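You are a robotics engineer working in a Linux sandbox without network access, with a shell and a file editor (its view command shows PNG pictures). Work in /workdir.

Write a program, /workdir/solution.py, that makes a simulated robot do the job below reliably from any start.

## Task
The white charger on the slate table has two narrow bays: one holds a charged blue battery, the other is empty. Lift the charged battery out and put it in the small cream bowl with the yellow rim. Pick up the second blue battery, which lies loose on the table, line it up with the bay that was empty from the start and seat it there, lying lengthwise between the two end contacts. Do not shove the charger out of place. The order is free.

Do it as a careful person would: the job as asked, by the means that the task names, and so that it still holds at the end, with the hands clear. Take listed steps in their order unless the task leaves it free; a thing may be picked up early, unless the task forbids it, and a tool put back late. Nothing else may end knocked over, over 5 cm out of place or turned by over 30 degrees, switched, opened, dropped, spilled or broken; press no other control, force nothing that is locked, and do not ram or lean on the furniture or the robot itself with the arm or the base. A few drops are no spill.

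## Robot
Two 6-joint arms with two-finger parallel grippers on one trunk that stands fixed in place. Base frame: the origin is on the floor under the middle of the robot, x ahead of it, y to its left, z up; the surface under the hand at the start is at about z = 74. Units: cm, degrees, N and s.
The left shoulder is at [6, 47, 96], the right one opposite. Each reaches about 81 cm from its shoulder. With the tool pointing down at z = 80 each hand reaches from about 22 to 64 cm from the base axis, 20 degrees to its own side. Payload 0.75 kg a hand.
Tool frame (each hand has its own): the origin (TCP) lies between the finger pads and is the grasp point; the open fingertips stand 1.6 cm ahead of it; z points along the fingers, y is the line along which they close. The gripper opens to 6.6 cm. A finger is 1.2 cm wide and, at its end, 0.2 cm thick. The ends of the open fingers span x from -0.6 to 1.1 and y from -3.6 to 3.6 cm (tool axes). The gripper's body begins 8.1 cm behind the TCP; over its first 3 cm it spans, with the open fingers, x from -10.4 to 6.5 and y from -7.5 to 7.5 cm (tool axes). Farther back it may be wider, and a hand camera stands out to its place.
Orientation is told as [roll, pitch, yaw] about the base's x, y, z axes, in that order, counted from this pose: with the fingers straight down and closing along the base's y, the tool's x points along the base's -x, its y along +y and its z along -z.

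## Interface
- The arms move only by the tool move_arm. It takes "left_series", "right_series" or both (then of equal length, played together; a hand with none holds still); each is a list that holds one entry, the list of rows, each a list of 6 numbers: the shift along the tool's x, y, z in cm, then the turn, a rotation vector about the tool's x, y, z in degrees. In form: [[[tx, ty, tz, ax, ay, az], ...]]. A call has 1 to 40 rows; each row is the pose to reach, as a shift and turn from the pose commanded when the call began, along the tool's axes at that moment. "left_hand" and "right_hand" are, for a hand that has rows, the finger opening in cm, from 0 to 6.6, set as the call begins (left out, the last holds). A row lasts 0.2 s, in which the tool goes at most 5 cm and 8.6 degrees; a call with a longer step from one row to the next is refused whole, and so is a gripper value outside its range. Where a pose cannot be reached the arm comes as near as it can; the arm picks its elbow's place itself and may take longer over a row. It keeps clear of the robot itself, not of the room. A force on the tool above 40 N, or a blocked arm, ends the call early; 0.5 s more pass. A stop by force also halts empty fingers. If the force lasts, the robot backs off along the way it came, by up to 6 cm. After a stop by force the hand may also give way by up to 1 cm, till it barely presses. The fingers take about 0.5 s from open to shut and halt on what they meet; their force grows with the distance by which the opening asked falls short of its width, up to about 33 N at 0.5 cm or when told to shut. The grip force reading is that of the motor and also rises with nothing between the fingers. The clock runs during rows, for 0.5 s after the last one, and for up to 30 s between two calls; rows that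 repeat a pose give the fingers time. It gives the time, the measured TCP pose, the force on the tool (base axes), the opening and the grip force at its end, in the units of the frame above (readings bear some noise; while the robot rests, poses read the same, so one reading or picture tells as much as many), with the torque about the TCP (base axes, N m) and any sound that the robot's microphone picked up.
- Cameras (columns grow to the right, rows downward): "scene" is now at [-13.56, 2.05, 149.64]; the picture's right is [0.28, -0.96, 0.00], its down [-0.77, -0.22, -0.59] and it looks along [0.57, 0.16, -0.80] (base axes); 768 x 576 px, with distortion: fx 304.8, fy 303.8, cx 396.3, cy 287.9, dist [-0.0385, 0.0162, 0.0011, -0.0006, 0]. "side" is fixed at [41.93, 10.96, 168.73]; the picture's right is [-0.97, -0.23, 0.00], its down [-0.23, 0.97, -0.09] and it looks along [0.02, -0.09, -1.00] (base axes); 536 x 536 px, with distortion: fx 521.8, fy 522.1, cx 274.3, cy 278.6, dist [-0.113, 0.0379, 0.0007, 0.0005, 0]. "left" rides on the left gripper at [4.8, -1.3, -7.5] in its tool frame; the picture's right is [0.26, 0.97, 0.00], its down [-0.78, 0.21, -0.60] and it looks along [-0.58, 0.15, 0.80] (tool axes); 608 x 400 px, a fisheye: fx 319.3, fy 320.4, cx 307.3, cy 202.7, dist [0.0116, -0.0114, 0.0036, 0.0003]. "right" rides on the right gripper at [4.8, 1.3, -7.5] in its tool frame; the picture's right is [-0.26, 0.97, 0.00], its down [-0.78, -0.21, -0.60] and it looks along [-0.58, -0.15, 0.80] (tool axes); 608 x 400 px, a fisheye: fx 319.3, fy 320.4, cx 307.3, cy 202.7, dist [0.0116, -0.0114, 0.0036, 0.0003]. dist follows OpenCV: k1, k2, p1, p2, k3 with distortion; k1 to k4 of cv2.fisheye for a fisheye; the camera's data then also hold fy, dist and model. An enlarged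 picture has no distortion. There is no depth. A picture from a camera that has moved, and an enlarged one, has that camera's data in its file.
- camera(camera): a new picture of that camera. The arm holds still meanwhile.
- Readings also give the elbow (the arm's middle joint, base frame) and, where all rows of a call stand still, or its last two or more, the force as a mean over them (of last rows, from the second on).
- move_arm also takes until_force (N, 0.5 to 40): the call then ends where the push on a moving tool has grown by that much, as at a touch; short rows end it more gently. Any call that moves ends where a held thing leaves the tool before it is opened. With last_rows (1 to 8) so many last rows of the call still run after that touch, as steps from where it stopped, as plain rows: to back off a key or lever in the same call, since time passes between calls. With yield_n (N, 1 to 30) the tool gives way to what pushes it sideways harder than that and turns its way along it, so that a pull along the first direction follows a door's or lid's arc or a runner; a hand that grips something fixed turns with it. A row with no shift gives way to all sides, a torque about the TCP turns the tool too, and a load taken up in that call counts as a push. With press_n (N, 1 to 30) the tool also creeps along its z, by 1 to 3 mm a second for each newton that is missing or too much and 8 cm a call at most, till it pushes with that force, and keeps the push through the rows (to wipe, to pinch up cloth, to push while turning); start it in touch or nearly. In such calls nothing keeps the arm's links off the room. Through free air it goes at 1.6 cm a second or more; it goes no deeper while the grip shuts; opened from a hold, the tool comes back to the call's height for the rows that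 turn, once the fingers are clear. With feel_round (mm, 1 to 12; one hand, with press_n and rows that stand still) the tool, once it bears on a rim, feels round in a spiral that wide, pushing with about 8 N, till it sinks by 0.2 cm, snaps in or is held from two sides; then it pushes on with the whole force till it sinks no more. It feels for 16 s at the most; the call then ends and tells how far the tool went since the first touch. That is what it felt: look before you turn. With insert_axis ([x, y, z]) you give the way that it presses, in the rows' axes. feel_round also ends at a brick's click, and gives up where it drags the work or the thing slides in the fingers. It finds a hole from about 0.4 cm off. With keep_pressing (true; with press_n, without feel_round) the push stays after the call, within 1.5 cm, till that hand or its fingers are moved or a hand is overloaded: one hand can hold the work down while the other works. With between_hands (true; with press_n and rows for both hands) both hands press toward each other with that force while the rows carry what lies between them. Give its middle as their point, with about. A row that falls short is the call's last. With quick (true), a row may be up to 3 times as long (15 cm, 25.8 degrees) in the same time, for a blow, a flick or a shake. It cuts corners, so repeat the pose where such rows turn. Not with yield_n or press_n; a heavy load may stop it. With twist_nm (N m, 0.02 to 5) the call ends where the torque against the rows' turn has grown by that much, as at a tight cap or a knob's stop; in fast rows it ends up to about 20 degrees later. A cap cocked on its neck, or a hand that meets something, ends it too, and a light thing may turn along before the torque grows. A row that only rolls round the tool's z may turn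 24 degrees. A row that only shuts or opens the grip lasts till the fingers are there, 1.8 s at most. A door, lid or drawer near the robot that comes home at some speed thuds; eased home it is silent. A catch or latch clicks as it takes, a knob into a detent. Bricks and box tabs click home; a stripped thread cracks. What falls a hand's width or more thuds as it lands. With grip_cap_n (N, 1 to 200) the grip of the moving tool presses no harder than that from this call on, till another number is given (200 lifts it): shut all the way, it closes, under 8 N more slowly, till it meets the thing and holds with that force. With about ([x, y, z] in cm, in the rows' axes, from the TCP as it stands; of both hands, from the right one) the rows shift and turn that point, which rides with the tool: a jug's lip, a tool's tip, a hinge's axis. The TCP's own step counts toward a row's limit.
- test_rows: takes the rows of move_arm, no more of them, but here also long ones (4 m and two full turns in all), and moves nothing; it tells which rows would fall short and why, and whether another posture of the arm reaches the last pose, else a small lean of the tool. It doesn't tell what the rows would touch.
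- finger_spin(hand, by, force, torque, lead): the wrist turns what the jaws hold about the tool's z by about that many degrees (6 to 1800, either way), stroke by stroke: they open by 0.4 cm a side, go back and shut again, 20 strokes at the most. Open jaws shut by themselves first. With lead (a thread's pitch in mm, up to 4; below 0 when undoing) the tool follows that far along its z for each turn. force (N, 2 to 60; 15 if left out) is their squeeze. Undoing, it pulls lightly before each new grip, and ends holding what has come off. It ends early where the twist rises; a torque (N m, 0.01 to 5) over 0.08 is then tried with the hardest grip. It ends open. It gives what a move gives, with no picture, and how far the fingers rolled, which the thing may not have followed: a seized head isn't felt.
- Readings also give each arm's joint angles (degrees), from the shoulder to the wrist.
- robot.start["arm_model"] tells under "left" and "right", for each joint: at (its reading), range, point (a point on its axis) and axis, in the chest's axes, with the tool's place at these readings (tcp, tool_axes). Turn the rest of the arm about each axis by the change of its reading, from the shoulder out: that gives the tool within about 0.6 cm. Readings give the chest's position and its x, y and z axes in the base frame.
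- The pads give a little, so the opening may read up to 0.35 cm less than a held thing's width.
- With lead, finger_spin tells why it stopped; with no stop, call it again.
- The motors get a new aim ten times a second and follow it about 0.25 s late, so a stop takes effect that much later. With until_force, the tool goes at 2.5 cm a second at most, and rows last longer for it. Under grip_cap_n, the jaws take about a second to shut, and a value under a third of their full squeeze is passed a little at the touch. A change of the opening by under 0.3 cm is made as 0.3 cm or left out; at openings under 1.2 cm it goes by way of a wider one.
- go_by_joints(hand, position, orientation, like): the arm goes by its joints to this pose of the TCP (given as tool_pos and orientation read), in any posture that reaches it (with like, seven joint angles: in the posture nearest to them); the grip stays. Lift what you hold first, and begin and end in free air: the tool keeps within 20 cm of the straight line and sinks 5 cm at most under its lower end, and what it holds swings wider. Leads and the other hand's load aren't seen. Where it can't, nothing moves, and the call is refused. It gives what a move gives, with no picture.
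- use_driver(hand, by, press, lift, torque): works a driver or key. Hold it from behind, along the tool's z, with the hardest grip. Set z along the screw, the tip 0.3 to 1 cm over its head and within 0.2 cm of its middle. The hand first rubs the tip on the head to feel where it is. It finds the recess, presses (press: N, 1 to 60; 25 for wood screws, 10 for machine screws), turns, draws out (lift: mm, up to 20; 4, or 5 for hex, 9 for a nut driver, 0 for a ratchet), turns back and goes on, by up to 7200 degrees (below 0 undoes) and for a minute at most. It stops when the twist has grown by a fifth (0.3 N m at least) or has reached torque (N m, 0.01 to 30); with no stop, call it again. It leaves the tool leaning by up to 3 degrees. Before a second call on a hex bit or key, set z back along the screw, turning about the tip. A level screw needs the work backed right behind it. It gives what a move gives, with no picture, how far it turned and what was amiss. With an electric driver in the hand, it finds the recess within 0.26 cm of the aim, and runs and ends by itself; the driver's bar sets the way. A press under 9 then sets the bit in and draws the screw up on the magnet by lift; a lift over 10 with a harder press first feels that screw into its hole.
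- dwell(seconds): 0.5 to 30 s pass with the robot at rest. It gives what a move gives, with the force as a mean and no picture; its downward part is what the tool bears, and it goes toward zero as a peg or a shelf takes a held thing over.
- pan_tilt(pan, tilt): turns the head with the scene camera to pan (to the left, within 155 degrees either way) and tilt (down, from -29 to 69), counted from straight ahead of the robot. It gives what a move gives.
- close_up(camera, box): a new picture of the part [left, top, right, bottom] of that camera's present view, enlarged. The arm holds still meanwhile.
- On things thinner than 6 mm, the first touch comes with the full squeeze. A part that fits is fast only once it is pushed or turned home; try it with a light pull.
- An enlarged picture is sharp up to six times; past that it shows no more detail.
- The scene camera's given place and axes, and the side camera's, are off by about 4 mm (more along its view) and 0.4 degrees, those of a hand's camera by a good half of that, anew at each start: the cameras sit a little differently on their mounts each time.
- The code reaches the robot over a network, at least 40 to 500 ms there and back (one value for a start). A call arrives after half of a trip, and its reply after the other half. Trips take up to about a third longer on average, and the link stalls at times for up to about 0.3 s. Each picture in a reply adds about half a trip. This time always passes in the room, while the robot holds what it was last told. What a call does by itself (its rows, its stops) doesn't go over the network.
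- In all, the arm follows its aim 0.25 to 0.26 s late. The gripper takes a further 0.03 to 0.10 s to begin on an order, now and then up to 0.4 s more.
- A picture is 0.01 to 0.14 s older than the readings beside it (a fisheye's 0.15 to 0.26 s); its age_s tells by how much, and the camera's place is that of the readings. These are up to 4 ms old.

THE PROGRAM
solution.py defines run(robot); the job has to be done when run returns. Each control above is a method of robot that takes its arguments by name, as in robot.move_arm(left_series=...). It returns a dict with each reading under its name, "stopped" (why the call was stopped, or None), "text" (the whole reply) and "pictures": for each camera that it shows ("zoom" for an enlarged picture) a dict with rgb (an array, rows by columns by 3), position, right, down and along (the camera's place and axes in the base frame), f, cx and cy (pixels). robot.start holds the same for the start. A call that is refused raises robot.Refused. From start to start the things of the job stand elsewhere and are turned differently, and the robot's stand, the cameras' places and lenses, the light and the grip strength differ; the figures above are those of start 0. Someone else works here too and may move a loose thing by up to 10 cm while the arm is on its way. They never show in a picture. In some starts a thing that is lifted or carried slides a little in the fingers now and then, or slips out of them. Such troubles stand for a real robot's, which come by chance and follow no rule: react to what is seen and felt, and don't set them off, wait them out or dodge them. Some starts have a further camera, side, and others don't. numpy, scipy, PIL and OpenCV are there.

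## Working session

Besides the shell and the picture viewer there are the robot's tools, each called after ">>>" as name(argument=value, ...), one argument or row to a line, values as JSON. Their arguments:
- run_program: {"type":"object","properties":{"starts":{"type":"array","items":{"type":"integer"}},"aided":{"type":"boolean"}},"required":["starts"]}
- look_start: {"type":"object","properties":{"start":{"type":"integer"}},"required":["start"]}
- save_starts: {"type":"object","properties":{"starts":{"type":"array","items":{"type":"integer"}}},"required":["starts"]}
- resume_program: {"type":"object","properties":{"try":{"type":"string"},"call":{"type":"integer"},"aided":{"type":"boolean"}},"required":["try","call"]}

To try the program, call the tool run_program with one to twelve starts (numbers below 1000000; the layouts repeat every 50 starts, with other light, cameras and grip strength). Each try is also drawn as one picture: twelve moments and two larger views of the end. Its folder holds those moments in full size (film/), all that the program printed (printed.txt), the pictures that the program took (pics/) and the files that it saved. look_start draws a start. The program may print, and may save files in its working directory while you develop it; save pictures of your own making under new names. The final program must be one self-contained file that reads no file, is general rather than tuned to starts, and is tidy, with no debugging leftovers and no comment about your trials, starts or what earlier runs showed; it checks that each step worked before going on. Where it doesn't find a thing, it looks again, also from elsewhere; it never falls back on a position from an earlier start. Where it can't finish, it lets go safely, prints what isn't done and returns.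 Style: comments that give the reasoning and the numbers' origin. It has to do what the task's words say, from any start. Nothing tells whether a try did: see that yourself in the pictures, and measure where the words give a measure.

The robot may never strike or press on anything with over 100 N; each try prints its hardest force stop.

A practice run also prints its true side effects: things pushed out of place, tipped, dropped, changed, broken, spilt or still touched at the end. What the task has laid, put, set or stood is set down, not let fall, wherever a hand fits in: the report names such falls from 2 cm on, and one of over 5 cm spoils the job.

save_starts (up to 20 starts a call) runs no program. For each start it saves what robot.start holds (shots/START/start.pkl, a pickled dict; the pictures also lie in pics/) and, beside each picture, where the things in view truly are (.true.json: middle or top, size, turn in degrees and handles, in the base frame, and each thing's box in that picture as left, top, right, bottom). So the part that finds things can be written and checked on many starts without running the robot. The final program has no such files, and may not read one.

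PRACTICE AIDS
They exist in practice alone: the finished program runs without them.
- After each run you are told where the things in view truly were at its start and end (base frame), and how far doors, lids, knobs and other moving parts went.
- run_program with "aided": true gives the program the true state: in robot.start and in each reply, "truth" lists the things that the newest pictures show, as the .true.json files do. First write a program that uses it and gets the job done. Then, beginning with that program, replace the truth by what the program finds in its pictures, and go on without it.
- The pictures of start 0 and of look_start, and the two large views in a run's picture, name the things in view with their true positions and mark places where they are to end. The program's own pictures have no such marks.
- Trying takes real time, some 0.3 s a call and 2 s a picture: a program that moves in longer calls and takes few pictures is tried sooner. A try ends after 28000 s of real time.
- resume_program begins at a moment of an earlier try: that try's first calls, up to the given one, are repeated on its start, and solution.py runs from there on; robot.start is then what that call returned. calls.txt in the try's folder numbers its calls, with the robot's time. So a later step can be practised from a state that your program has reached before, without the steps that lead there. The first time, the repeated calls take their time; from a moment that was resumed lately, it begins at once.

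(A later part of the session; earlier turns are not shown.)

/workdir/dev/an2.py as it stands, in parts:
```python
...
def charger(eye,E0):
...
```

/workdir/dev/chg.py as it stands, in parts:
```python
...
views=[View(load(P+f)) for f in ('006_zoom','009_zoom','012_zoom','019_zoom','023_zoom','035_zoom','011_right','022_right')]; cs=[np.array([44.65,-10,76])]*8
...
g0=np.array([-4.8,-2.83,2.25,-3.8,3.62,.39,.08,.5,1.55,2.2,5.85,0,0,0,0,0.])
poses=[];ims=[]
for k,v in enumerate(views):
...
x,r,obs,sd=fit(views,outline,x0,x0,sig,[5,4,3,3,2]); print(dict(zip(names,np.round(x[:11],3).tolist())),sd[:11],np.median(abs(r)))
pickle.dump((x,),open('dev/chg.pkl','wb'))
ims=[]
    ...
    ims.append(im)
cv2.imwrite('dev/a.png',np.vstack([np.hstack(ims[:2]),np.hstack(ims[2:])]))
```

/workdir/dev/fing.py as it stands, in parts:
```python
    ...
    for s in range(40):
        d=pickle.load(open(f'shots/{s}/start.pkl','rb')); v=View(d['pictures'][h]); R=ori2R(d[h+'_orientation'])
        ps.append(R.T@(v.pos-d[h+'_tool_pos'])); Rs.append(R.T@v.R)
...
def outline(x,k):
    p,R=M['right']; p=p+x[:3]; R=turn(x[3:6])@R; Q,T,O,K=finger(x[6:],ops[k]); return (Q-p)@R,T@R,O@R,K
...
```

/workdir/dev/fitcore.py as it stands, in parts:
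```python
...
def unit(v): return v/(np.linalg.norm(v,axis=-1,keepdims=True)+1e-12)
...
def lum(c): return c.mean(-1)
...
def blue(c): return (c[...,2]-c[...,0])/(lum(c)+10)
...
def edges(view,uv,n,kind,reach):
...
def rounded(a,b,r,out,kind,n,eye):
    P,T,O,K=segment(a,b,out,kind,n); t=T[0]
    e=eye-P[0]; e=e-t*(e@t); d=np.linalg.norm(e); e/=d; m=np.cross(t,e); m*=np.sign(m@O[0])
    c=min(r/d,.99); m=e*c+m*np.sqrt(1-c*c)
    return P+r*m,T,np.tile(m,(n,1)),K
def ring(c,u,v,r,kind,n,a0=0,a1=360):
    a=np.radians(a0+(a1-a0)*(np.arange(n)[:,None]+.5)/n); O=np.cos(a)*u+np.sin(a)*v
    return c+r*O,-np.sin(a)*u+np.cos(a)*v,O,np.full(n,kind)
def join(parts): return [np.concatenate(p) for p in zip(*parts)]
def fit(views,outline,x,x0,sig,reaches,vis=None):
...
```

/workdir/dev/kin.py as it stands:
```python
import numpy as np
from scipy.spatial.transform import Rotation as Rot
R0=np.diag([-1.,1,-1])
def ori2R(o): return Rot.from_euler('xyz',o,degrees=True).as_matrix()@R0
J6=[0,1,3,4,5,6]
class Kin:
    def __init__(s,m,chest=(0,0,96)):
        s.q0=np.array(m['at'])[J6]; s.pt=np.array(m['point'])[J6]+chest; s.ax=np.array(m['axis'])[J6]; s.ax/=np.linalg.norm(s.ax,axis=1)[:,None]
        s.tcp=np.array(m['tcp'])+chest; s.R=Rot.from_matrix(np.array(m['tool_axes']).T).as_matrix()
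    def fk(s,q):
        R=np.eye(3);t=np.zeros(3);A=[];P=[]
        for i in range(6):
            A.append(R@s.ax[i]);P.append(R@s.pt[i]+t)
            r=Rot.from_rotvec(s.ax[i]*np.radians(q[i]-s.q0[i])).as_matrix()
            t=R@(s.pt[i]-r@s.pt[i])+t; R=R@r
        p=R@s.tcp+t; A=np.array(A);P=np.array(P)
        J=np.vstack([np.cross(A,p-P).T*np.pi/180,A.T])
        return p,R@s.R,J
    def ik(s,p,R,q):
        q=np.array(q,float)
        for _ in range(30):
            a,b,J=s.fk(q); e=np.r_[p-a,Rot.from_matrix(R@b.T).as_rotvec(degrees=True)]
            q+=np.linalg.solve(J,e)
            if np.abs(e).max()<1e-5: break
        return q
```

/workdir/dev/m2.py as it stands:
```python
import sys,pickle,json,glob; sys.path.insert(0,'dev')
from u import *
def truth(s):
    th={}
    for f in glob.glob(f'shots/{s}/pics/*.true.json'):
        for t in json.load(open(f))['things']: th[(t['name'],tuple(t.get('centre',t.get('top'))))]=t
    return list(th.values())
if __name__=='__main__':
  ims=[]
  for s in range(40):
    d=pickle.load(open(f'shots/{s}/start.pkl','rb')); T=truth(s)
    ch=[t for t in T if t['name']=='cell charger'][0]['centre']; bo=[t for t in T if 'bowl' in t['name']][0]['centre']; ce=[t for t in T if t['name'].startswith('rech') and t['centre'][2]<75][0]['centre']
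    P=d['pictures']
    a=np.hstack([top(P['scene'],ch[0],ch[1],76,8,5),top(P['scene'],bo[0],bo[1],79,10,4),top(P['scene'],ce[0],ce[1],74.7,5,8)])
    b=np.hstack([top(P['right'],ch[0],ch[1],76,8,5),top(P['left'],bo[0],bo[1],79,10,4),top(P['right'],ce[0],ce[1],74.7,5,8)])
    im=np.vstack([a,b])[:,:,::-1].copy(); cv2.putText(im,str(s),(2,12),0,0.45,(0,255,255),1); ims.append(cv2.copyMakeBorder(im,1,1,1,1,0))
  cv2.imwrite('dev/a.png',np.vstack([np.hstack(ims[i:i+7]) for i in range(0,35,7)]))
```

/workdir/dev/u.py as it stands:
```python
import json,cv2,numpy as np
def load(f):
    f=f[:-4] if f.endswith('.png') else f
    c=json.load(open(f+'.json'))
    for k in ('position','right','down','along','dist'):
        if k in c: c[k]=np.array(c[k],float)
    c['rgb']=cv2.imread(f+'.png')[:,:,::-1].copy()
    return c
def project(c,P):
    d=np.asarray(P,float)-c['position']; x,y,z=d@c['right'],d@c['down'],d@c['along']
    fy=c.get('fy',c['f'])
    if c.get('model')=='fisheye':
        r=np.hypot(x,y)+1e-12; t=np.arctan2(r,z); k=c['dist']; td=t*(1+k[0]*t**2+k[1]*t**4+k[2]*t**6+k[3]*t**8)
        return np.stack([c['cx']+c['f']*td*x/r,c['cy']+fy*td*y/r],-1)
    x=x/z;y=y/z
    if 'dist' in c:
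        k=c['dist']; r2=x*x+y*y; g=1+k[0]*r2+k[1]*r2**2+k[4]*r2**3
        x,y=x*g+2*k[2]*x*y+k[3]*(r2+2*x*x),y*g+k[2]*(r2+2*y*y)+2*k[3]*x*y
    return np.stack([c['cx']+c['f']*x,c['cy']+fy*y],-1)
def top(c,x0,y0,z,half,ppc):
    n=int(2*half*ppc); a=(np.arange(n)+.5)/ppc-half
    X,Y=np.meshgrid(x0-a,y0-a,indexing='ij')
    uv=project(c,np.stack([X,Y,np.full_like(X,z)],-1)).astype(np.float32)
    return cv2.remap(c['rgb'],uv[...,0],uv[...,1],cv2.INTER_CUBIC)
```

```bash
cd /workdir; for r in runs/005_start1 runs/005_start9; do python3 dev/an1.py $r >/dev/null; python3 - <<'E'
import pickle,numpy as np
np.set_printoptions(precision=2,suppress=True,linewidth=200)
R=pickle.load(open('dev/rows.pkl','rb')); qc=np.array([r[1] for r in R]);qm=np.array([r[2] for r in R]); tag=np.array([r[0] for r in R])
lag=(qc-qm)[1:]; dq=np.diff(qm,axis=0); tag=tag[1:]
for j in range(6):
    s=''
    for sg in (1,-1):
        for t in ('step','rand'):
            m=(sg*dq[:,j]>0.2)&np.char.startswith(tag,t); s+=f' {t}{sg:+d}: {lag[m,j].mean():5.2f}±{lag[m,j].std():.2f} ({m.sum():2d})'
    print(j,s)
for j in (0,1,2): print(j,'dcmd',np.diff(qc,axis=0)[1:31,j],'\n   dq',dq[1:31,j])
print('dwell',dq[tag=='dwell'][:,1])
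E
done
```

```text
0  step+1:  0.25±0.07 (14) rand+1:  0.12±0.14 (10) step-1: -0.12±0.07 (14) rand-1: -0.13±0.14 (13)
1  step+1:  0.29±0.09 (14) rand+1:  0.43±0.17 ( 8) step-1: -2.11±0.08 (10) rand-1: -2.12±0.28 ( 5)
2  step+1:  0.61±0.14 (20) rand+1:  0.55±0.35 ( 8) step-1: -0.17±0.15 (19) rand-1: -0.28±0.20 (10)
3  step+1:  0.67±0.07 (19) rand+1:  0.82±0.30 (16) step-1:  0.40±0.05 (18) rand-1:  0.65±0.33 ( 8)
4  step+1: -0.36±0.14 (19) rand+1: -0.22±0.18 (10) step-1: -0.75±0.09 (20) rand-1: -0.60±0.29 (14)
5  step+1:  0.16±0.11 (19) rand+1: -0.19±0.39 (10) step-1: -0.27±0.11 (20) rand-1: -0.49±0.30 (14)
0 dcmd [-0.38 -0.38 -0.38 -0.37 -0.37  0.37  0.37  0.38  0.38  0.38  0.39  0.39  0.39  0.4   0.4  -0.4  -0.4  -0.39 -0.39 -0.39  0.27  0.26  0.26  0.26  0.25 -0.25 -0.26 -0.26 -0.26 -0.27] 
   dq [-0.19 -0.36 -0.45 -0.36 -0.34  0.04  0.27  0.39  0.32  0.54  0.25  0.33  0.46  0.44  0.34 -0.04 -0.39 -0.42 -0.35 -0.3  -0.04  0.14  0.27  0.28  0.16 -0.   -0.15 -0.29 -0.18 -0.24]
1 dcmd [ 0.39  0.4   0.4   0.41  0.42 -0.42 -0.41 -0.4  -0.4  -0.39 -0.38 -0.38 -0.37 -0.36 -0.36  0.36  0.36  0.37  0.38  0.38  0.56  0.57  0.58  0.59  0.6  -0.6  -0.59 -0.58 -0.57 -0.56] 
   dq [ 0.39  0.44  0.26  0.39  0.38  0.06  0.02  0.01  0.    0.02 -0.06 -0.31 -0.34 -0.38 -0.37 -0.08  0.05 -0.1  -0.03  0.01  0.1   0.75  0.51  0.52  0.67  0.    0.   -0.01  0.02 -0.52]
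2 dcmd [-0.74 -0.75 -0.77 -0.78 -0.8   0.8   0.78  0.77  0.75  0.74  0.73  0.71  0.7   0.69  0.67 -0.67 -0.69 -0.7  -0.71 -0.73 -1.06 -1.08 -1.1  -1.12 -1.14  1.14  1.12  1.1   1.08  1.06] 
   dq [-0.07 -0.93 -0.55 -0.65 -0.76 -0.08  0.69  0.71  0.76  0.88  0.63  0.73  0.61  0.74  0.7   0.06 -0.61 -0.69 -0.93 -0.56 -1.14 -1.42 -0.91 -1.15 -1.13  0.3   1.13  1.17  1.04  1.2 ]
dwell [-0.13 -0.05 -0.15 -0.05 -0.08 -0.07]
0  step+1:  0.19±0.05 (16) rand+1:  0.12±0.08 (10) step-1: -0.10±0.07 (18) rand-1: -0.11±0.08 (13)
1  step+1:  0.56±0.10 (16) rand+1:  0.46±0.34 ( 9) step-1: -1.95±0.06 (11) rand-1: -1.89±0.23 ( 6)
2  step+1:  0.52±0.13 (19) rand+1:  0.45±0.42 ( 8) step-1: -0.57±0.16 (21) rand-1: -0.39±0.31 ( 9)
3  step+1: -0.27±0.06 (13) rand+1: -0.06±0.23 (15) step-1: -0.52±0.08 (14) rand-1: -0.41±0.13 ( 8)
4  step+1:  0.22±0.08 (25) rand+1:  0.07±0.23 (10) step-1: -0.21±0.08 (26) rand-1: -0.26±0.34 (13)
5  step+1:  0.52±0.12 (15) rand+1:  0.29±0.17 (10) step-1:  0.15±0.11 (19) rand-1: -0.15±0.26 (13)
0 dcmd [-0.34 -0.34 -0.33 -0.33 -0.33  0.33  0.33  0.33  0.34  0.34  0.34  0.35  0.35  0.35  0.36 -0.36 -0.35 -0.35 -0.35 -0.34  0.28  0.27  0.27  0.27  0.27 -0.27 -0.27 -0.27 -0.27 -0.28] 
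   dq [-0.29 -0.44 -0.31 -0.31 -0.33  0.04  0.36  0.28  0.35  0.41  0.32  0.24  0.48  0.35  0.32 -0.14 -0.35 -0.25 -0.41 -0.29  0.06  0.2   0.3   0.17  0.35 -0.01 -0.23 -0.31 -0.25 -0.26]
1 dcmd [ 0.49  0.5   0.51  0.52  0.53 -0.53 -0.52 -0.51 -0.5  -0.49 -0.48 -0.47 -0.46 -0.45 -0.45  0.45  0.45  0.46  0.47  0.48  0.6   0.61  0.63  0.64  0.65 -0.65 -0.64 -0.63 -0.61 -0.6 ] 
   dq [ 0.68  0.37  0.64  0.68  0.38  0.02 -0.02 -0.    0.03 -0.01 -0.52 -0.55 -0.45 -0.42 -0.42 -0.06 -0.05 -0.05  0.05 -0.03  0.41  0.63  0.8   0.6   0.67  0.1  -0.07  0.02 -0.01 -0.7 ]
2 dcmd [-0.94 -0.96 -0.98 -1.01 -1.03  1.03  1.01  0.98  0.96  0.94  0.92  0.9   0.89  0.87  0.85 -0.85 -0.87 -0.89 -0.9  -0.92 -1.15 -1.18 -1.2  -1.23 -1.26  1.26  1.23  1.2   1.18  1.15] 
   dq [-0.29 -0.91 -1.14 -1.19 -0.88 -0.03  1.03  0.77  0.8   1.08  1.13  1.1   0.69  0.8   0.75  0.06 -0.37 -0.95 -1.09 -0.96 -0.87 -1.22 -1.43 -1.31 -1.13  0.13  1.1   1.38  1.14  1.25]
dwell [-0.02 -0.16 -0.08 -0.06 -0.04 -0.12]
```

```bash
cd /workdir; cat > dev/bat.py <<'E'
exec(open('dev/chg.py').read().split("poses=[]")[0])
xs=pickle.load(open('dev/chg.pkl','rb'))[0]
def e_blue(i,o): return np.linalg.norm(i-o,axis=-1)*(blue(i)-blue(o)>0.04)
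def e_band(i,o): return (lum(o)-lum(i))*(blue(i)-blue(o)>0.04)
def e_white(i,o): return (lum(i)-lum(o))
for k in (0,1,2,4,8,9):
    v=views[k]; p,R=cam(xs[16+6*k:],k)
    def ol(x,_):
        y,r,a,b,c=x; C=np.array([0,y,r]); e=unit((p-C)*[0,1,1]); m=np.cross(X,e)
        parts=[rounded(C+X*(b+.1),C+X*(c-.2),r,s*m,e_blue,20,p) for s in (1,-1)]
        for xx,kind,o in((c,e_blue,X),(b,e_band,-X),(a,e_white,-X)):
            P,T,O,K=ring(C+X*xx,e,m,r,kind,14,-55,55); parts.append((P,T,np.tile(o,(14,1)),K))
        Q,T,O,K=join(parts); return (Q-p)@R,T@R,O@R,K
    x0=np.array([-2.1 if k!=4 else -2.35,.7,-.85,.45,4.05])-(k==4)*np.array([0,0,.3,.3,.3]); x,r,obs,sd=fit([v],ol,x0,x0,np.ones(5)*.2,[8,6,4,3,2]); print(k,x,'len',x[4]-x[2],'blue',x[4]-x[3],np.median(abs(r)),len(r))
# deck and chairs: overlay two cameras rectified at trial heights
from u import top
rows=[]
for s in (8,):
    d=pickle.load(open(f'shots/{s}/start.pkl','rb'))['pictures']
    for z in (80,83,86,89):
        a=top(d['scene'],50,-10,z,55,4).mean(2); b=top(d['side'],50,-10,z,55,4).mean(2)
        im=np.dstack([a,a,b]).clip(0,170)*1.5; im=im.astype(np.uint8).copy(); cv2.putText(im,str(z),(3,14),0,.5,(0,255,255),1)
        for i in range(20,440,40):
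            for j in range(20,440,40): cv2.circle(im,(i,j),1,(0,255,0),-1)
        rows.append(im)
cv2.imwrite('dev/a.png',np.hstack(rows))
E
python3 dev/bat.py
python3 - <<'E'
import sys,pickle; sys.path.insert(0,'dev')
from u import *
# deck front edge: dark->table transition along x, for trial heights, in scene and side cameras
for s in (1,3,8,13,29,37):
    d=pickle.load(open(f'shots/{s}/start.pkl','rb'))['pictures']; out=[]
    for cam in ('scene','side'):
        c=d[cam]; xs=np.arange(8,26,.1); ys=np.arange(-22,-2,1.)
        X,Y=np.meshgrid(xs,ys); uv=project(c,np.dstack([X,Y,np.full_like(X,83.)])).astype(np.float32)
        g=np.median(cv2.remap(c['rgb'],uv[...,0],uv[...,1],1).mean(2),0); i=np.argmax(g[4:]-g[:-4])+2
        P=np.array([xs[i],83.]); C=c['position'][[0,2]]; out.append((C,P-C))
    t=np.linalg.solve(np.array([out[0][1],-out[1][1]]).T,out[1][0]-out[0][0]); print(s,np.round(out[0][0]+t[0]*out[0][1],1),out[1][0])
E
```

```text
0 [-2.098  0.7   -0.892  0.421  4.095] len 4.986924650007593 blue 3.674870708608014 0.08144852629043908 82
1 [-2.072  0.696 -0.875  0.431  4.127] len 5.001994916204413 blue 3.6960587184835303 0.12105874890351384 73
2 [-2.173  0.772 -0.733  0.279  4.015] len 4.748052465795702 blue 3.7369249818422245 0.1381727448878528 25
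4 [-2.389  0.72  -1.124  0.176  3.753] len 4.877151699319641 blue 3.5770657954478597 0.21328248768015423 82
8 [-2.07   0.744 -0.98   0.342  4.046] len 5.025627342212161 blue 3.703376776300205 0.14294524502885209 79
9 [-2.042  0.736 -0.865  0.456  4.214] len 5.0790275957772595 blue 3.757508365294038 0.1074951469507181 82
1 [18.6 82.7] [ 34.07 167.26]
3 [17.7 83.9] [ 12.74 166.49]
8 [17.7 83.7] [ 16.1 164.8]
13 [17.4 84.4] [ 10.82 162.1 ]
29 [17.5 84.3] [  2.72 164.19]
37 [17. 85.] [ -1.43 166.81]
```

View /workdir/dev/a.png

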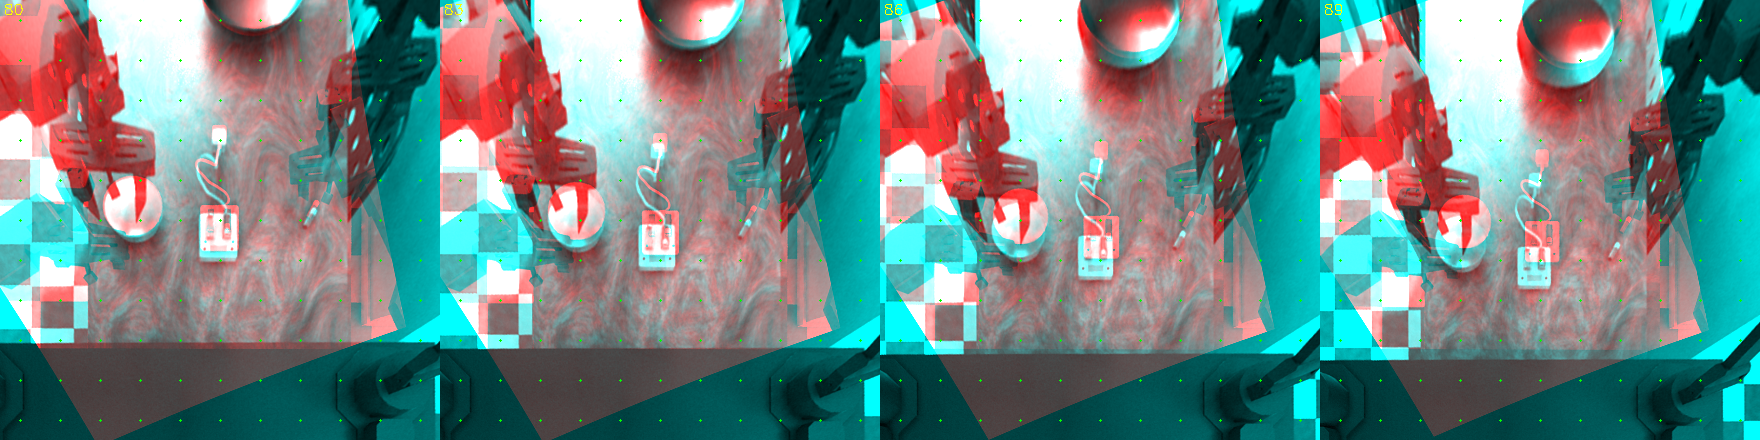

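```bash
cd /workdir; cat > src/a_head.py <<'E'
"""Swap the batteries ("cells") of a two-bay charger.

The head camera finds charger, bowl and cells to about a centimetre. All finer work
is done with the hand cameras, by fitting 3-D outlines of the known things to the
edges in a picture. One hand seats the loose cell while the other hand's camera
watches from the side; then the charged cell goes to the bowl, by way of the table
where no single arm reaches both. Every step is checked and, if need be, redone.

Units are cm and degrees. A pose is a 4 x 4 matrix in the base frame.
"""
import itertools

import cv2
import numpy as np
from scipy.ndimage import correlate1d
from scipy.spatial import ConvexHull
from scipy.spatial.transform import Rotation

# ---- Sizes of the things, measured in enlarged pictures -----------------------------
TABLE_Z = 74.0                      # given with the robot
WORK_AREA = ((18, 76), (-48, 38))   # x and y range of the table that the arms can serve
DECK_X, DECK_Z = 18.0, 84.0         # front edge and top of the robot's own deck

# Cell frame: origin in the middle, x from the white end to the blue end.
CELL_R, CELL_HALF, BAND_X = 0.715, 2.45, -1.15

# Charger frame: origin in the middle of the top face, x from the display to the bays.
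CHARGER_HALF, CHARGER_H, EDGE_R = (5.85, 5.0), 2.0, 0.62
DISPLAY_X, DISPLAY_Y = (-4.85, -2.85), 2.25
LAMP_X, LAMP_Y, LAMP_R, LAMP_H = -3.85, 3.6, 0.39, 0.09
BAY_X, BAY_Y = 1.55, 2.2
BAY_HALF = (2.65, 0.85)             # inside: a cell has 0.2 of play each way lengthwise
WALL, RAIL_H, CONTACT_H = 0.3, 0.5, 1.2
CORD_H = 8.0                        # the cord arches this high behind the charger

BOWL_R, BOWL_H, BOWL_FLOOR = 7.4, 5.6, 0.8

# Hand frame: the tool's axes, with the origin midway between the fingers' ends.
TIP_IN_TOOL = (0.3, 0.0, 1.6)
TIP_HALF, TIP_THICK = 0.51, 0.16
WIDE_OPEN = 6.6

EX, EY, EZ = np.eye(3)
DOWN = np.diag([-1.0, 1.0, -1.0])   # tool axes at orientation [0, 0, 0]


class Trouble(Exception):
    """A step did not work. The job looks afresh and tries again."""


# ---- Geometry -----------------------------------------------------------------------
def unit(v):
    return v / (np.linalg.norm(v, axis=-1, keepdims=True) + 1e-12)


def turn(rotvec):
    return cv2.Rodrigues(np.radians(np.asarray(rotvec, float)))[0]


def rotvec_of(rotation):
    return Rotation.from_matrix(rotation).as_rotvec(degrees=True)


def wrap(angle):
    return (angle + 180) % 360 - 180


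def heading(v):
    return np.degrees(np.arctan2(v[1], v[0]))


def frame(rotation=np.eye(3), place=(0, 0, 0)):
    pose = np.eye(4)
    pose[:3, :3], pose[:3, 3] = rotation, place
    return pose


def level(place, yaw):
    return frame(turn(EZ * yaw), place)


def inv(pose):
    return frame(pose[:3, :3].T, -pose[:3, :3].T @ pose[:3, 3])


def apply(pose, points):
    return np.asarray(points, float) @ pose[:3, :3].T + pose[:3, 3]


def shifted(pose, shift):
    return frame(pose[:3, :3], pose[:3, 3] + shift)


def nudged(pose, change):
    """The pose shifted by change[:3] and turned about its own origin by change[3:]."""
    return frame(turn(change[3:]) @ pose[:3, :3], pose[:3, 3] + change[:3])


def change_between(pose, goal):
    """The change for which nudged(pose, change) is the goal."""
    return np.r_[goal[:3, 3] - pose[:3, 3], rotvec_of(goal[:3, :3] @ pose[:3, :3].T)]


def apart(a, b):
    """Distance between two poses as seen from above."""
    return np.linalg.norm(a[:2, 3] - b[:2, 3])


def corners(xs, ys, zs):
    return np.array(list(itertools.product(xs, ys, zs)), float)


def solid(points):
    """A convex body, as the planes of its faces."""
    return ConvexHull(points).equations


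def unhidden(points, eye, solids):
    """Which points can be seen from the eye, past the solids."""
    seen = np.ones(len(points), bool)
    for planes in solids:
        height = planes[:, :3] @ eye + planes[:, 3]
        slope = (points - eye) @ planes[:, :3].T
        crossing = -height / np.where(np.abs(slope) < 1e-9, 1e-9, slope)
        enters = np.where(slope < 0, crossing, 0).max(1)
        leaves = np.where(slope >= 0, crossing, 1).min(1)
        seen &= np.maximum(enters, 0) >= np.minimum(leaves, 1)
    return seen


E
cat > src/b_vision.py <<'E'
# ---- Pictures -----------------------------------------------------------------------
class View:
    """A picture, the camera's pose (x right, y down, z along) and what blocks its sight."""

    def __init__(self, picture, pose=None):
        self.lens = picture
        axes = np.array([picture["right"], picture["down"], picture["along"]]).T
        told = frame(Rotation.from_matrix(axes).as_matrix(), picture["position"])
        self.pose = told if pose is None else pose
        self.solids = []
        # Slate and charger are both grey, so the median tint is the camera's colour cast.
        rgb = picture["rgb"].astype(np.float32)
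        some = rgb[::4, ::4].reshape(-1, 3)
        some = some[(some.mean(1) > 40) & (some.max(1) < 245)]
        if len(some):
            rgb /= np.median(some / some.mean(1, keepdims=True), axis=0)
        self.rgb = rgb

    @property
    def eye(self):
        return self.pose[:3, 3]

    def pixels(self, points, pose=None):
        lens = self.lens
        x, y, z = np.moveaxis(apply(inv(self.pose if pose is None else pose), points), -1, 0)
        if lens.get("model") == "fisheye":
            r = np.hypot(x, y) + 1e-12
            angle = np.arctan2(r, z)
            gain = angle * np.polyval([*lens["dist"][::-1], 1], angle ** 2) / r
            x, y = x * gain, y * gain
        else:
            x, y = x / np.maximum(z, 1e-3), y / np.maximum(z, 1e-3)
            if lens.get("dist") is not None:
                k1, k2, p1, p2, k3 = lens["dist"]
                r2 = x * x + y * y
                gain = np.polyval([k3, k2, k1, 1], r2)
                x, y = (x * gain + 2 * p1 * x * y + p2 * (r2 + 2 * x * x),
                        y * gain + 2 * p2 * x * y + p1 * (r2 + 2 * y * y))
        return np.stack([lens["cx"] + lens["f"] * x,
                         lens["cy"] + lens.get("fy", lens["f"]) * y], -1)

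    def px_per_cm(self, point):
        return self.lens["f"] / np.linalg.norm(point - self.eye)

    def covers(self, pixels):
        size = np.array(self.rgb.shape[1::-1])
        return ((pixels > 3) & (pixels < size - 4)).all(-1)

    def sees(self, points):
        flat = points.reshape(-1, 3)
        seen = self.covers(self.pixels(flat)) & unhidden(flat, self.eye, self.solids)
        return seen.reshape(points.shape[:-1])

    def colours(self, pixels, blur=0):
        rgb = cv2.GaussianBlur(self.rgb, (0, 0), blur) if blur > 0.4 else self.rgb
        pixels = pixels.astype(np.float32)
        return cv2.remap(rgb, pixels[..., 0], pixels[..., 1], cv2.INTER_LINEAR,
                         borderMode=cv2.BORDER_REPLICATE)

    def from_above(self, area, z, step):
        """The picture laid on the plane at height z: grid points, colours, visibility."""
        xs, ys = (np.arange(low, high, step) for low, high in area)
        grid = np.stack(np.meshgrid(xs, ys, [z], indexing="ij"), -1)[:, :, 0]
        seen = self.sees(grid)
        middle = grid[seen].mean(0) if seen.any() else grid.mean((0, 1))
        return grid, self.colours(self.pixels(grid), 0.4 * step * self.px_per_cm(middle)), seen

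    def box_round(self, points, square):
        """A box in this picture that holds the points, for an enlargement."""
        pixels, size = self.pixels(points), np.array(self.rgb.shape[1::-1])
        low, high = pixels.min(0), pixels.max(0)
        span = np.maximum(high - low, size[0] / 6)      # sharp up to six times
        span = np.minimum(span.max(), size.min()) if square else np.minimum(span, size)
        low = np.clip((low + high - span) / 2, 0, size - span)
        return [int(v) for v in (*low, *(low + span))]


def around(place, radius):
    return [(v - radius, v + radius) for v in place[:2]]


# Tints are taken relative to brightness, which makes them hold in light and shade.
def bright(c):
    return c.mean(-1)


def green(c):
    return (c[..., 1] - (c[..., 0] + c[..., 2]) / 2) / (bright(c) + 10)


def blue(c):
    return (c[..., 2] - c[..., 0]) / (bright(c) + 10)


def yellow(c):
    return (np.minimum(c[..., 0], c[..., 1]) - c[..., 2]) / (bright(c) + 10)


# Kinds of edge: each rates the step from the colour inside an outline to that outside.
def dark_edge(inner, outer):
    return (bright(outer) - bright(inner)) * (bright(inner) < 0.85 * bright(outer))


def light_edge(inner, outer):
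    return dark_edge(outer, inner)


def green_edge(inner, outer):
    return (bright(outer) - bright(inner)) * (green(inner) - green(outer) > 0.012)


def blue_edge(inner, outer):
    return np.linalg.norm(inner - outer, axis=-1) * (blue(inner) - blue(outer) > 0.05)


# ---- Outlines: rows of points, each with its tangent, outward direction and kind ------
def line(a, b, outward, kind, count):
    a, b = np.array(a, float), np.array(b, float)
    points = a + (b - a) * (np.arange(count)[:, None] + 0.5) / count
    return (points, np.tile(unit(b - a), (count, 1)), np.tile(outward, (count, 1)),
            np.full(count, kind))


def rod_side(a, b, radius, outward, kind, count, eye):
    """The line along which a rod with the axis a-b turns away from the eye."""
    points, along, _, kinds = line(a, b, outward, kind, count)
    to_eye = eye - points[0] - along[0] * ((eye - points[0]) @ along[0])
    sideways = unit(np.cross(along[0], to_eye))
    sideways *= np.sign(sideways @ outward)
    lean = min(radius / np.linalg.norm(to_eye), 0.99)
    normal = unit(to_eye) * lean + sideways * np.sqrt(1 - lean ** 2)
    return points + radius * normal, along, np.tile(normal, (count, 1)), kinds


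def arc(centre, u, v, radius, half_angle, kind, count, outward=None):
    angle = np.radians(half_angle * ((2 * np.arange(count)[:, None] + 1) / count - 1))
    radial = np.cos(angle) * u + np.sin(angle) * v
    return (centre + radius * radial, np.cos(angle) * v - np.sin(angle) * u,
            radial if outward is None else np.tile(outward, (count, 1)), np.full(count, kind))


def joined(parts):
    return [np.concatenate(column) for column in zip(*parts)]


def charger_outline(eye, first_eye):
    """Display, lamps and the body's rounded top edges. Edges that face the camera are
    left out; first_eye decides which, so that the list stays the same during a fit."""
    (near, far), (half_x, half_y), r = DISPLAY_X, CHARGER_HALF, EDGE_R
    parts = []
    for s, x in ((-1, near), (1, far)):
        parts.append(line([x, 0.1 - DISPLAY_Y, 0], [x, DISPLAY_Y - 0.1, 0], s * EX, green_edge, 24))
        parts.append(line([near + 0.1, s * DISPLAY_Y, 0], [far - 0.1, s * DISPLAY_Y, 0],
                          s * EY, green_edge, 12))
        lamp = np.array([LAMP_X, s * LAMP_Y, 0])
        rim = arc(lamp, EX, EY, LAMP_R, 180, dark_edge, 16)
        rim[0][:, 2] = LAMP_H * (rim[2] @ (first_eye - lamp) < 0)   # its far side stands up
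        parts.append(rim)
        if s * first_eye[1] < half_y:
            y, x = s * (half_y - r), half_x - r - 0.2
            parts.append(rod_side([-x, y, -r], [x, y, -r], r, s * EY + 0.3 * EZ,
                                  light_edge, 36, eye))
        if s * first_eye[0] < half_x:
            x, y = s * (half_x - r), half_y - r - 0.2
            parts.append(rod_side([x, -y, -r], [x, y, -r], r, s * EX + 0.3 * EZ,
                                  light_edge, 30, eye))
    return joined(parts)


def cell_outline(eye, _):
    """Both sides, and the near halves of the two ends and of the band's border."""
    facing = unit(eye * [0, 1, 1])
    across = np.cross(EX, facing)
    parts = [arc(EX * x, facing, across, CELL_R, 60, kind, 14, outward)
             for x, kind, outward in ((CELL_HALF, blue_edge, EX), (BAND_X, blue_edge, -EX),
                                      (-CELL_HALF, light_edge, -EX))]
    for side in (across, -across):
        parts.append(rod_side(EX * (BAND_X + 0.1), EX * (CELL_HALF - 0.1), CELL_R, side,
                              blue_edge, 22, eye))
        parts.append(rod_side(EX * (0.1 - CELL_HALF), EX * (BAND_X - 0.1), CELL_R, side,
                              light_edge, 6, eye))
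    return joined(parts)


def finger_outline(_, __):
    """The ends of the wide open fingers as their own camera sees them."""
    parts = []
    for s in (1, -1):
        outer = np.array([TIP_HALF, s * (WIDE_OPEN / 2 + TIP_THICK), 0])
        near, far = corners((TIP_HALF, -TIP_HALF), [s * WIDE_OPEN / 2], [0])
        back, pad = np.array([0.198, s * 0.439, -1]), np.array([-0.333, s * 0.088, -1])
        parts += [line(outer + 0.15 * back, outer + 2.6 * back, s * EY, dark_edge, 20),
                  line(outer, near, EZ, dark_edge, 3),
                  line(near - 0.1 * EX, far + 0.1 * EX, -s * EY, dark_edge, 8),
                  line(far + 0.15 * pad, far + 3 * pad, -s * EY, dark_edge, 20)]
    return joined(parts)


def finger_solids(hand, opening):
    """Each finger as a wedge and the block behind it, 0.1 too large all round."""
    solids = []
    for s in (1, -1):
        y = s * (opening / 2 + np.array([-0.05, 0.3, 2.3, 3.4]))
        wedge = [corners((-0.61, 0.61), y[:2], [0.1]), corners((-2.1, 1.5), y[[0, 2]], [-4.5])]
        block = corners((-2.1, 1.6), y[[0, 3]], (-4.5, -9.7))
        solids += [solid(apply(hand, np.vstack(wedge))), solid(apply(hand, block))]
    return solids


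def contact_solids(charger):
    return [solid(apply(charger, corners(BAY_X + end * (BAY_HALF[0] + np.array([0, WALL])),
                                         (y - 0.85, y + 0.85), (0, CONTACT_H + 0.05))))
            for end in (1, -1) for y in (BAY_Y, -BAY_Y)]


def cell_solid(cell):
    return solid(apply(cell, corners((-2.7, 2.7), (-0.85, 0.85), (-0.85, 0.85))))


# ---- Fitting an outline to the edges in pictures --------------------------------------
def find_edges(view, pixels, normals, kinds, reach):
    """Along each normal, the offset of the best edge of its kind within reach (pixels)."""
    step = max(0.5, reach / 30)
    count = int(reach / step) + 8
    offsets = np.arange(-count, count + 1) * step
    lines = pixels[:, None] + offsets[:, None] * normals[:, None]
    along = normals[:, None, ::-1] * [-1, 1]
    colours = np.mean([view.colours(lines + k * along) for k in range(-2, 3)], axis=0)
    taps = np.arange(-7, 8)
    weights = np.maximum(taps, 0) * np.exp(-taps ** 2 / 12.5)   # half a Gaussian's slope
    outer = correlate1d(colours, weights / weights.sum(), axis=1)
    inner = correlate1d(colours, weights[::-1] / weights.sum(), axis=1)
    rating = np.zeros(colours.shape[:2])
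    for kind in set(kinds):
        rating[kinds == kind] = kind(inner[kinds == kind], outer[kinds == kind])
    best = 8 + np.argmax((rating * np.exp(-0.5 * (offsets / reach) ** 2))[:, 8:-8], axis=1)
    before, peak, after = (rating[np.arange(len(best)), best + k] for k in (-1, 0, 1))
    between = 0.5 * (before - after) / np.minimum(before - 2 * peak + after, -1e-6)
    found = (peak > 4) & (best > 8) & (best < len(offsets) - 9)     # 4 is above the grain
    return offsets[best] + step * np.clip(between, -1, 1), found


def fit(views, outline, guess, spread, reach):
    """Move a thing from its guessed pose until its outline lies on the pictures' edges.

    spread says how far the guess may be off, as shift and turn along the thing's own
    axes; reach (cm) is how far edges are sought at first. Returns the pose and the
    number of outline points that lie on an edge and that are in sight.
    """
    spread = np.array(spread, float)
    first_eyes = [apply(inv(guess), view.eye) for view in views]

    def pose_at(x):
        return guess @ nudged(np.eye(4), x)

    def shape(x, k):
        pose = pose_at(x)
        points, along, outward, kinds = outline(apply(inv(pose), views[k].eye), first_eyes[k])
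        return apply(pose, points), along @ pose[:3, :3].T, outward @ pose[:3, :3].T, kinds

    def misses(x):
        return np.concatenate([
            ((views[k].pixels(shape(x, k)[0]) - edge) * normals).sum(1)[found]
            for k, (edge, normals, found) in enumerate(matches)])

    x = np.zeros(6)
    widest = max(3.0, reach * max(view.px_per_cm(guess[:3, 3]) for view in views))
    for pixel_reach in [widest, *np.geomspace(widest, 3, 6), 3]:
        matches, in_sight = [], 0
        for k, view in enumerate(views):
            points, along, outward, kinds = shape(x, k)
            pixels = view.pixels(points)
            normals = unit(view.pixels(points + 0.01 * along) - pixels)[:, ::-1] * [-1, 1]
            side = ((view.pixels(points + 0.01 * outward) - pixels) * normals).sum(1)
            normals *= np.where(side < 0, -1, 1)[:, None]
            offsets, found = find_edges(view, pixels, normals, kinds, pixel_reach)
            seen = view.sees(points)
            in_sight += seen.sum()
            matches.append((pixels + offsets[:, None] * normals, normals, found & seen))
        miss = misses(x)
        slopes = np.stack([(misses(x + 1e-3 * e) - miss) / 1e-3 for e in np.eye(6)], 1)
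        step = np.zeros(6)
        for scale in np.geomspace(pixel_reach, max(pixel_reach / 5, 0.8), 6):
            weight = (1 + ((miss + slopes @ step) / scale) ** 2) ** -2 / max(scale, 1) ** 2
            step = -np.linalg.solve(slopes.T @ (weight[:, None] * slopes) + np.diag(spread ** -2),
                                    slopes.T @ (weight * miss) + x / spread ** 2)
        x += step
    return pose_at(x), int((np.abs(misses(x)) < 1.3).sum()), int(in_sight)


# ---- Finding things from scratch ------------------------------------------------------
def fit_charger(view, guess, spread, reach):
    """The charger's pose, or None unless most of a fair part of its outline is there."""
    pose, hits, in_sight = fit([view], charger_outline, guess, spread, reach)
    return pose if hits >= max(60, 0.6 * in_sight) else None


def charger_guesses(view, area):
    """The best few matches of the charger's top view, in brightness and in green."""
    step, half = 0.4, 23        # the pattern is 18 cm wide: the body and some table
    grid, colours, seen = view.from_above(area, TABLE_Z + CHARGER_H, step)
    if seen.sum() < 500:
        return []
    maps = [np.where(seen, m, np.median(m[seen])).astype(np.float32)
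            for m in (np.log(bright(colours) + 10), np.clip(green(colours), -0.05, 0.15))]
    offsets = np.stack(np.mgrid[-half:half + 1, -half:half + 1], -1) * step
    matches = []
    for yaw in range(0, 360, 6):
        x, y = np.moveaxis(offsets @ turn(EZ * yaw)[:2, :2], -1, 0)
        body = (abs(x) < CHARGER_HALF[0]) & (abs(y) < CHARGER_HALF[1])
        display = (x > DISPLAY_X[0]) & (x < DISPLAY_X[1]) & (abs(y) < DISPLAY_Y)
        lamps = np.hypot(x - LAMP_X, abs(y) - LAMP_Y) < LAMP_R + 0.1
        score = sum(cv2.matchTemplate(m, pattern.astype(np.float32), cv2.TM_CCOEFF_NORMED)
                    for m, pattern in zip(maps, (body - 0.3 * display - lamps, display)))
        i, j = np.unravel_index(np.argmax(score), score.shape)
        matches.append((score[i, j], level(grid[i + half, j + half], yaw)))
    return [pose for _, pose in sorted(matches, key=lambda m: -m[0])[:4]]


def find_bowl(view, area):
    """The bowl's foot: where a circle of its size is yellower than just outside of it."""
    step = 0.25
    grid, colours, seen = view.from_above([(a - 9, b + 9) for a, b in area],
                                          TABLE_Z + BOWL_H, step)
    tint = cv2.dilate(yellow(colours), np.ones((3, 3)))     # the rim is thin
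    edge = int(9 / step)

    def ring(image, radius, angle):
        i, j = edge + np.round(radius / step * np.array([np.cos(angle), np.sin(angle)])).astype(int)
        return image[i:i + len(image) - 2 * edge, j:j + image.shape[1] - 2 * edge]

    votes = voters = 0
    for angle in np.linspace(0, 2 * np.pi, 48, endpoint=False):
        both = ring(seen, BOWL_R - 0.3, angle) & ring(seen, BOWL_R + 1.2, angle)
        rise = ring(tint, BOWL_R - 0.3, angle) - ring(tint, BOWL_R + 1.2, angle)
        votes = votes + both * np.clip(rise / 0.25, -1, 1)
        voters = voters + both
    score = cv2.GaussianBlur(votes / np.maximum(voters, 20), (0, 0), 1.5)
    i, j = np.unravel_index(np.argmax(score), score.shape)
    if score[i, j] < 0.5:
        return None
    return level(grid[i + edge, j + edge] - EZ * BOWL_H, 0)


def blue_spots(view, area, z):
    """The middles of patches that are bluer than their surroundings, largest first."""
    step = 0.25
    grid, colours, seen = view.from_above(area, z, step)
    tint = np.clip(128 + 100 * blue(colours), 0, 255).astype(np.uint8)
    excess = (tint.astype(float) - np.maximum(cv2.medianBlur(tint, 31), 120)) / 100
    mask = (seen & (excess > 0.2)).astype(np.uint8)
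    mask = cv2.morphologyEx(mask, cv2.MORPH_CLOSE, np.ones((3, 3)))     # bridge highlights
    count, labels = cv2.connectedComponents(mask)
    patches = sorted((grid[labels == k] for k in range(1, count)), key=len, reverse=True)
    # The blue part covers 5 cm2, more when seen aslant and less when partly hidden.
    return [p.mean(0) for p in patches if 1.2 < len(p) * step ** 2 < 20]


def cell_likeness(view, poses):
    """For each pose, how well the colours fit a cell there: about 0.5 for a true one."""
    poses = np.array(poses)
    centre, axis = poses[:, None, :3, 3], poses[:, None, :3, 0]
    across = unit(np.cross(axis, view.eye - centre))
    facing = np.cross(across, axis)

    def probe(xs, sideways):
        x, y = corners(xs, sideways, [0])[:, :2].T[:, :, None]
        height = np.sqrt(np.maximum(CELL_R ** 2 - y ** 2, 0))
        points = centre + x * axis + y * across + height * facing
        return view.colours(view.pixels(points), 0.08 * scale), view.sees(points)

    def mean(values, seen):     # what is hidden counts neither for nor against
        return (values * seen).sum(1) / np.maximum(seen.sum(1), 0.4 * seen.shape[1])

    def blueness(colours):
        return np.clip((blue(colours) - 0.1) / 0.25, 0, 1) - 0.5

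    scale = view.px_per_cm(poses[0, :3, 3])
    body_xs, on_top = np.linspace(BAND_X + 0.2, CELL_HALF - 0.2, 8), (-0.45, 0, 0.45)
    body, beside = probe(body_xs, on_top), probe(body_xs, (-1.0, 1.0))
    band, beyond = probe((-2.15, -1.8, -1.4), on_top), probe((2.7, 3.1, 3.5), on_top)
    # The white band outshines what lies beyond the blue end: that tells the ends apart.
    glow = np.log((mean(bright(band[0]), band[1]) + 10) / (mean(bright(beyond[0]), beyond[1]) + 10))
    return (mean(blueness(body[0]), body[1]) - 0.25 + 0.15 * np.clip(glow, -0.5, 0.5)
            - sum(w * mean(blueness(c), seen)
                  for w, (c, seen) in ((0.25, beside), (0.125, band), (0.125, beyond))))


def cell_at(view, spot):
    """The level cell whose blue part is at the spot, or None."""
    blue_middle = (BAND_X + CELL_HALF) / 2
    poses = [level(spot, yaw) @ frame(place=[dx - blue_middle, dy, 0])
             for yaw in range(0, 360, 8) for dx in np.arange(-0.9, 1, 0.3) for dy in (-0.25, 0, 0.25)]
    likeness = cell_likeness(view, poses)
    return poses[np.argmax(likeness)] if likeness.max() > 0.25 else None


def fit_cell(views, guess, spread, reach):
    """The cell's pose, or None unless about half of its visible outline is there."""
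    pose, hits, in_sight = fit(views, cell_outline, guess, spread, reach)
    return pose if hits >= max(20, 0.4 * in_sight) else None


E
cat > dev/t_scene.py <<'E'
import sys,pickle,time; sys.path.insert(0,'dev')
exec(open('src/a_head.py').read()+open('src/b_vision.py').read())
from m2 import truth
np.set_printoptions(precision=1,suppress=True,linewidth=200)
cam=sys.argv[1]
for s in range(40):
    d=pickle.load(open(f'shots/{s}/start.pkl','rb')); T=truth(s); v=View(d['pictures'][cam])
    ch=[t for t in T if t['name']=='cell charger'][0]['centre']; bo=[t for t in T if 'bowl' in t['name']][0]['centre']; ce=[t for t in T if t['name'].startswith('rech') and t['centre'][2]<75][0]
    t0=time.time(); g=charger_guesses(v,WORK_AREA)[0]; b=find_bowl(v,WORK_AREA); out=''
    for sp in blue_spots(v,WORK_AREA,74.7):
        c=cell_at(v,sp)
        if c is None: out+=' x'
        elif np.linalg.norm(c[:2,3]-ce['centre'][:2])<3: out+=f" loose{c[:2,3]-ce['centre'][:2]} {wrap(heading(c[:3,0])-ce['yaw']-90):.0f} L{cell_likeness(v,[c])[0]:.2f}"
        else: out+=f" other{c[:2,3]-ch[:2]} L{cell_likeness(v,[c])[0]:.2f}"
    print(s,g[:2,3]-ch[:2],round(heading(g[:3,0])),'bowl',None if b is None else b[:2,3]-bo[:2],out,f'{time.time()-t0:.1f}s' if s==0 else '')
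E
python3 dev/t_scene.py scene
```

```text
0 [ 0.3 -0. ] 0 bowl [-0.4  0.1]  loose[ 0.3 -0.3] 9 L0.26 x 0.2s
1 [1.  0.2] 0 bowl None  loose[ 0.8 -0.1] 1 L0.53 other[ 4.1 -2. ] L0.40 
2 [0.6 0.2] 0 bowl [-0.2  0. ]  loose[0.4 0.4] -8 L0.35 
3 [0.5 0.4] 0 bowl [0.1 0.5]  loose[0.  0.5] -6 L0.40 x x 
4 [0.3 0.8] 0 bowl [-0.2  0.9]  loose[0.6 0.6] -3 L0.26 x 
5 [0.5 0.2] 0 bowl [-0.2  0.2]  x x 
6 [-0.   0.8] 0 bowl [0.2 0.8]  other[ 3.5 -1.8] L0.35 x 
7 [-0.2 -0.2] 0 bowl [-0.2 -0.1]  loose[-0.6 -0. ] -3 L0.37 x 
8 [ 0.4 -0. ] 0 bowl [-0.9  0. ]  loose[-0.4  0.1] -6 L0.27 x 
9 [ 1.1 -0.2] 0 bowl None  loose[ 1.  -0.3] 0 L0.38 x 
10 [0.8 0.6] 0 bowl [0.1 0.8]  x x 
11 [1.  0.2] 0 bowl [0.1 0.4]  loose[1.  0.4] -3 L0.32 other[ 4.  -1.8] L0.27 
12 [-0.3 -0.4] 0 bowl [-0.6 -0.4]  loose[-0.7 -0.8] -2 L0.41 other[ 2.7 -2.9] L0.38 
13 [ 0.6 -0.2] 0 bowl [ 0.1 -0.1]  loose[ 0.1 -0.6] -1 L0.42 other[ 3.9 -2.5] L0.27 
14 [ 0.7 -0. ] 0 bowl [0.4 0.1]  loose[0.5 0.1] -3 L0.32 other[ 4.2 -2. ] L0.34 
15 [0.6 0.2] 0 bowl [-0.2  0.4]  loose[ 0.5 -0.2] 5 L0.28 
16 [0.6 0.4] 0 bowl [0.3 0.2]  loose[0.8 0.5] 2 L0.39 other[ 4.1 -2.2] L0.31 
17 [-0.   0.6] 0 bowl [-0.4  0.2]  loose[-0.   0.7] -4 L0.39 x 
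18 [-0.1  0.4] 0 bowl [-0.9  0.4]  loose[-0.5  0. ] 3 L0.46 x 
19 [0.2 0.2] 0 bowl [0.  0.1]  loose[0.3 0.3] -6 L0.39 other[ 3.5 -2.3] L0.33 
20 [0.1 1.4] 0 bowl [-0.4  1.6]  loose[-1.1  1.8] -1 L0.38 x 
21 [ 0.8 -0.2] 0 bowl [ 0.1 -0.4]  loose[ 0.3 -0.5] -3 L0.36 x 
22 [ 0.2 -0.6] 0 bowl [-0.2 -0.4]  loose[-0.4 -0.7] 7 L0.34 x 
23 [ 0.2 -1. ] 0 bowl [-0.5 -0.9]  loose[-0.2 -0.5] 4 L0.47 other[ 3.4 -3.1] L0.25 
24 [1.1 0.6] 0 bowl [1.1 0.9]  loose[1.2 0.2] -0 L0.36 other[ 4.6 -1.8] L0.44 x x x 
25 [-0.5 -0. ] 0 bowl [-0.8 -0.2]  loose[-0.6  0.1] -5 L0.41 other[ 2.5 -2.2] L0.31 
26 [ 0.9 -0.6] 0 bowl [ 0.3 -0.1]  x x 
27 [1.  0.6] 0 bowl [0.5 1.1]  loose[1.  0.4] 1 L0.43 other[ 4.4 -1.5] L0.30 
28 [-0.   0.2] 0 bowl None  loose[-0.1  0.3] -4 L0.39 x x 
29 [ 0.6 -0.2] 0 bowl [ 0.1 -0.2]  loose[ 0.3 -0.6] 5 L0.30 other[ 3.9 -2.8] L0.30 
30 [1.6 0.2] 0 bowl [0.8 0.4]  x 
31 [ 0.2 -0.6] 0 bowl [-0.6 -0.7]  loose[-0.2 -0.2] -5 L0.38 x 
32 [ 0.6 -0.4] 0 bowl [ 0.  -0.2]  loose[ 0.4 -0.5] 0 L0.40 other[ 3.9 -3. ] L0.29 
33 [1. 1.] 0 bowl None  loose[0.2 0.5] 1 L0.47 other[ 4.1 -1.5] L0.32 
34 [ 0.5 -0. ] 0 bowl None  loose[ 0.6 -0.1] 3 L0.44 x 
35 [-0.4  0.4] 0 bowl [-1.8 -0.1]  loose[-0.4  0.4] -1 L0.29 
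36 [ 0.7 -0. ] 0 bowl [ 0.3 -0.1]  loose[ 0.6 -0.2] 4 L0.52 other[ 4.2 -2.2] L0.28 
37 [0.2 0.2] 0 bowl [-0.2  0.4]  loose[-0.2  0.2] 5 L0.33 x 
38 [-0.  -0.4] 0 bowl [-0.3 -0.4]  loose[-0.1 -0.4] 4 L0.32 x 
39 [-0.2  0.2] 0 bowl [-0.5 -0.3]  loose[-0.4  0.6] 5 L0.49 other[ 3.2 -2. ] L0.36 
```

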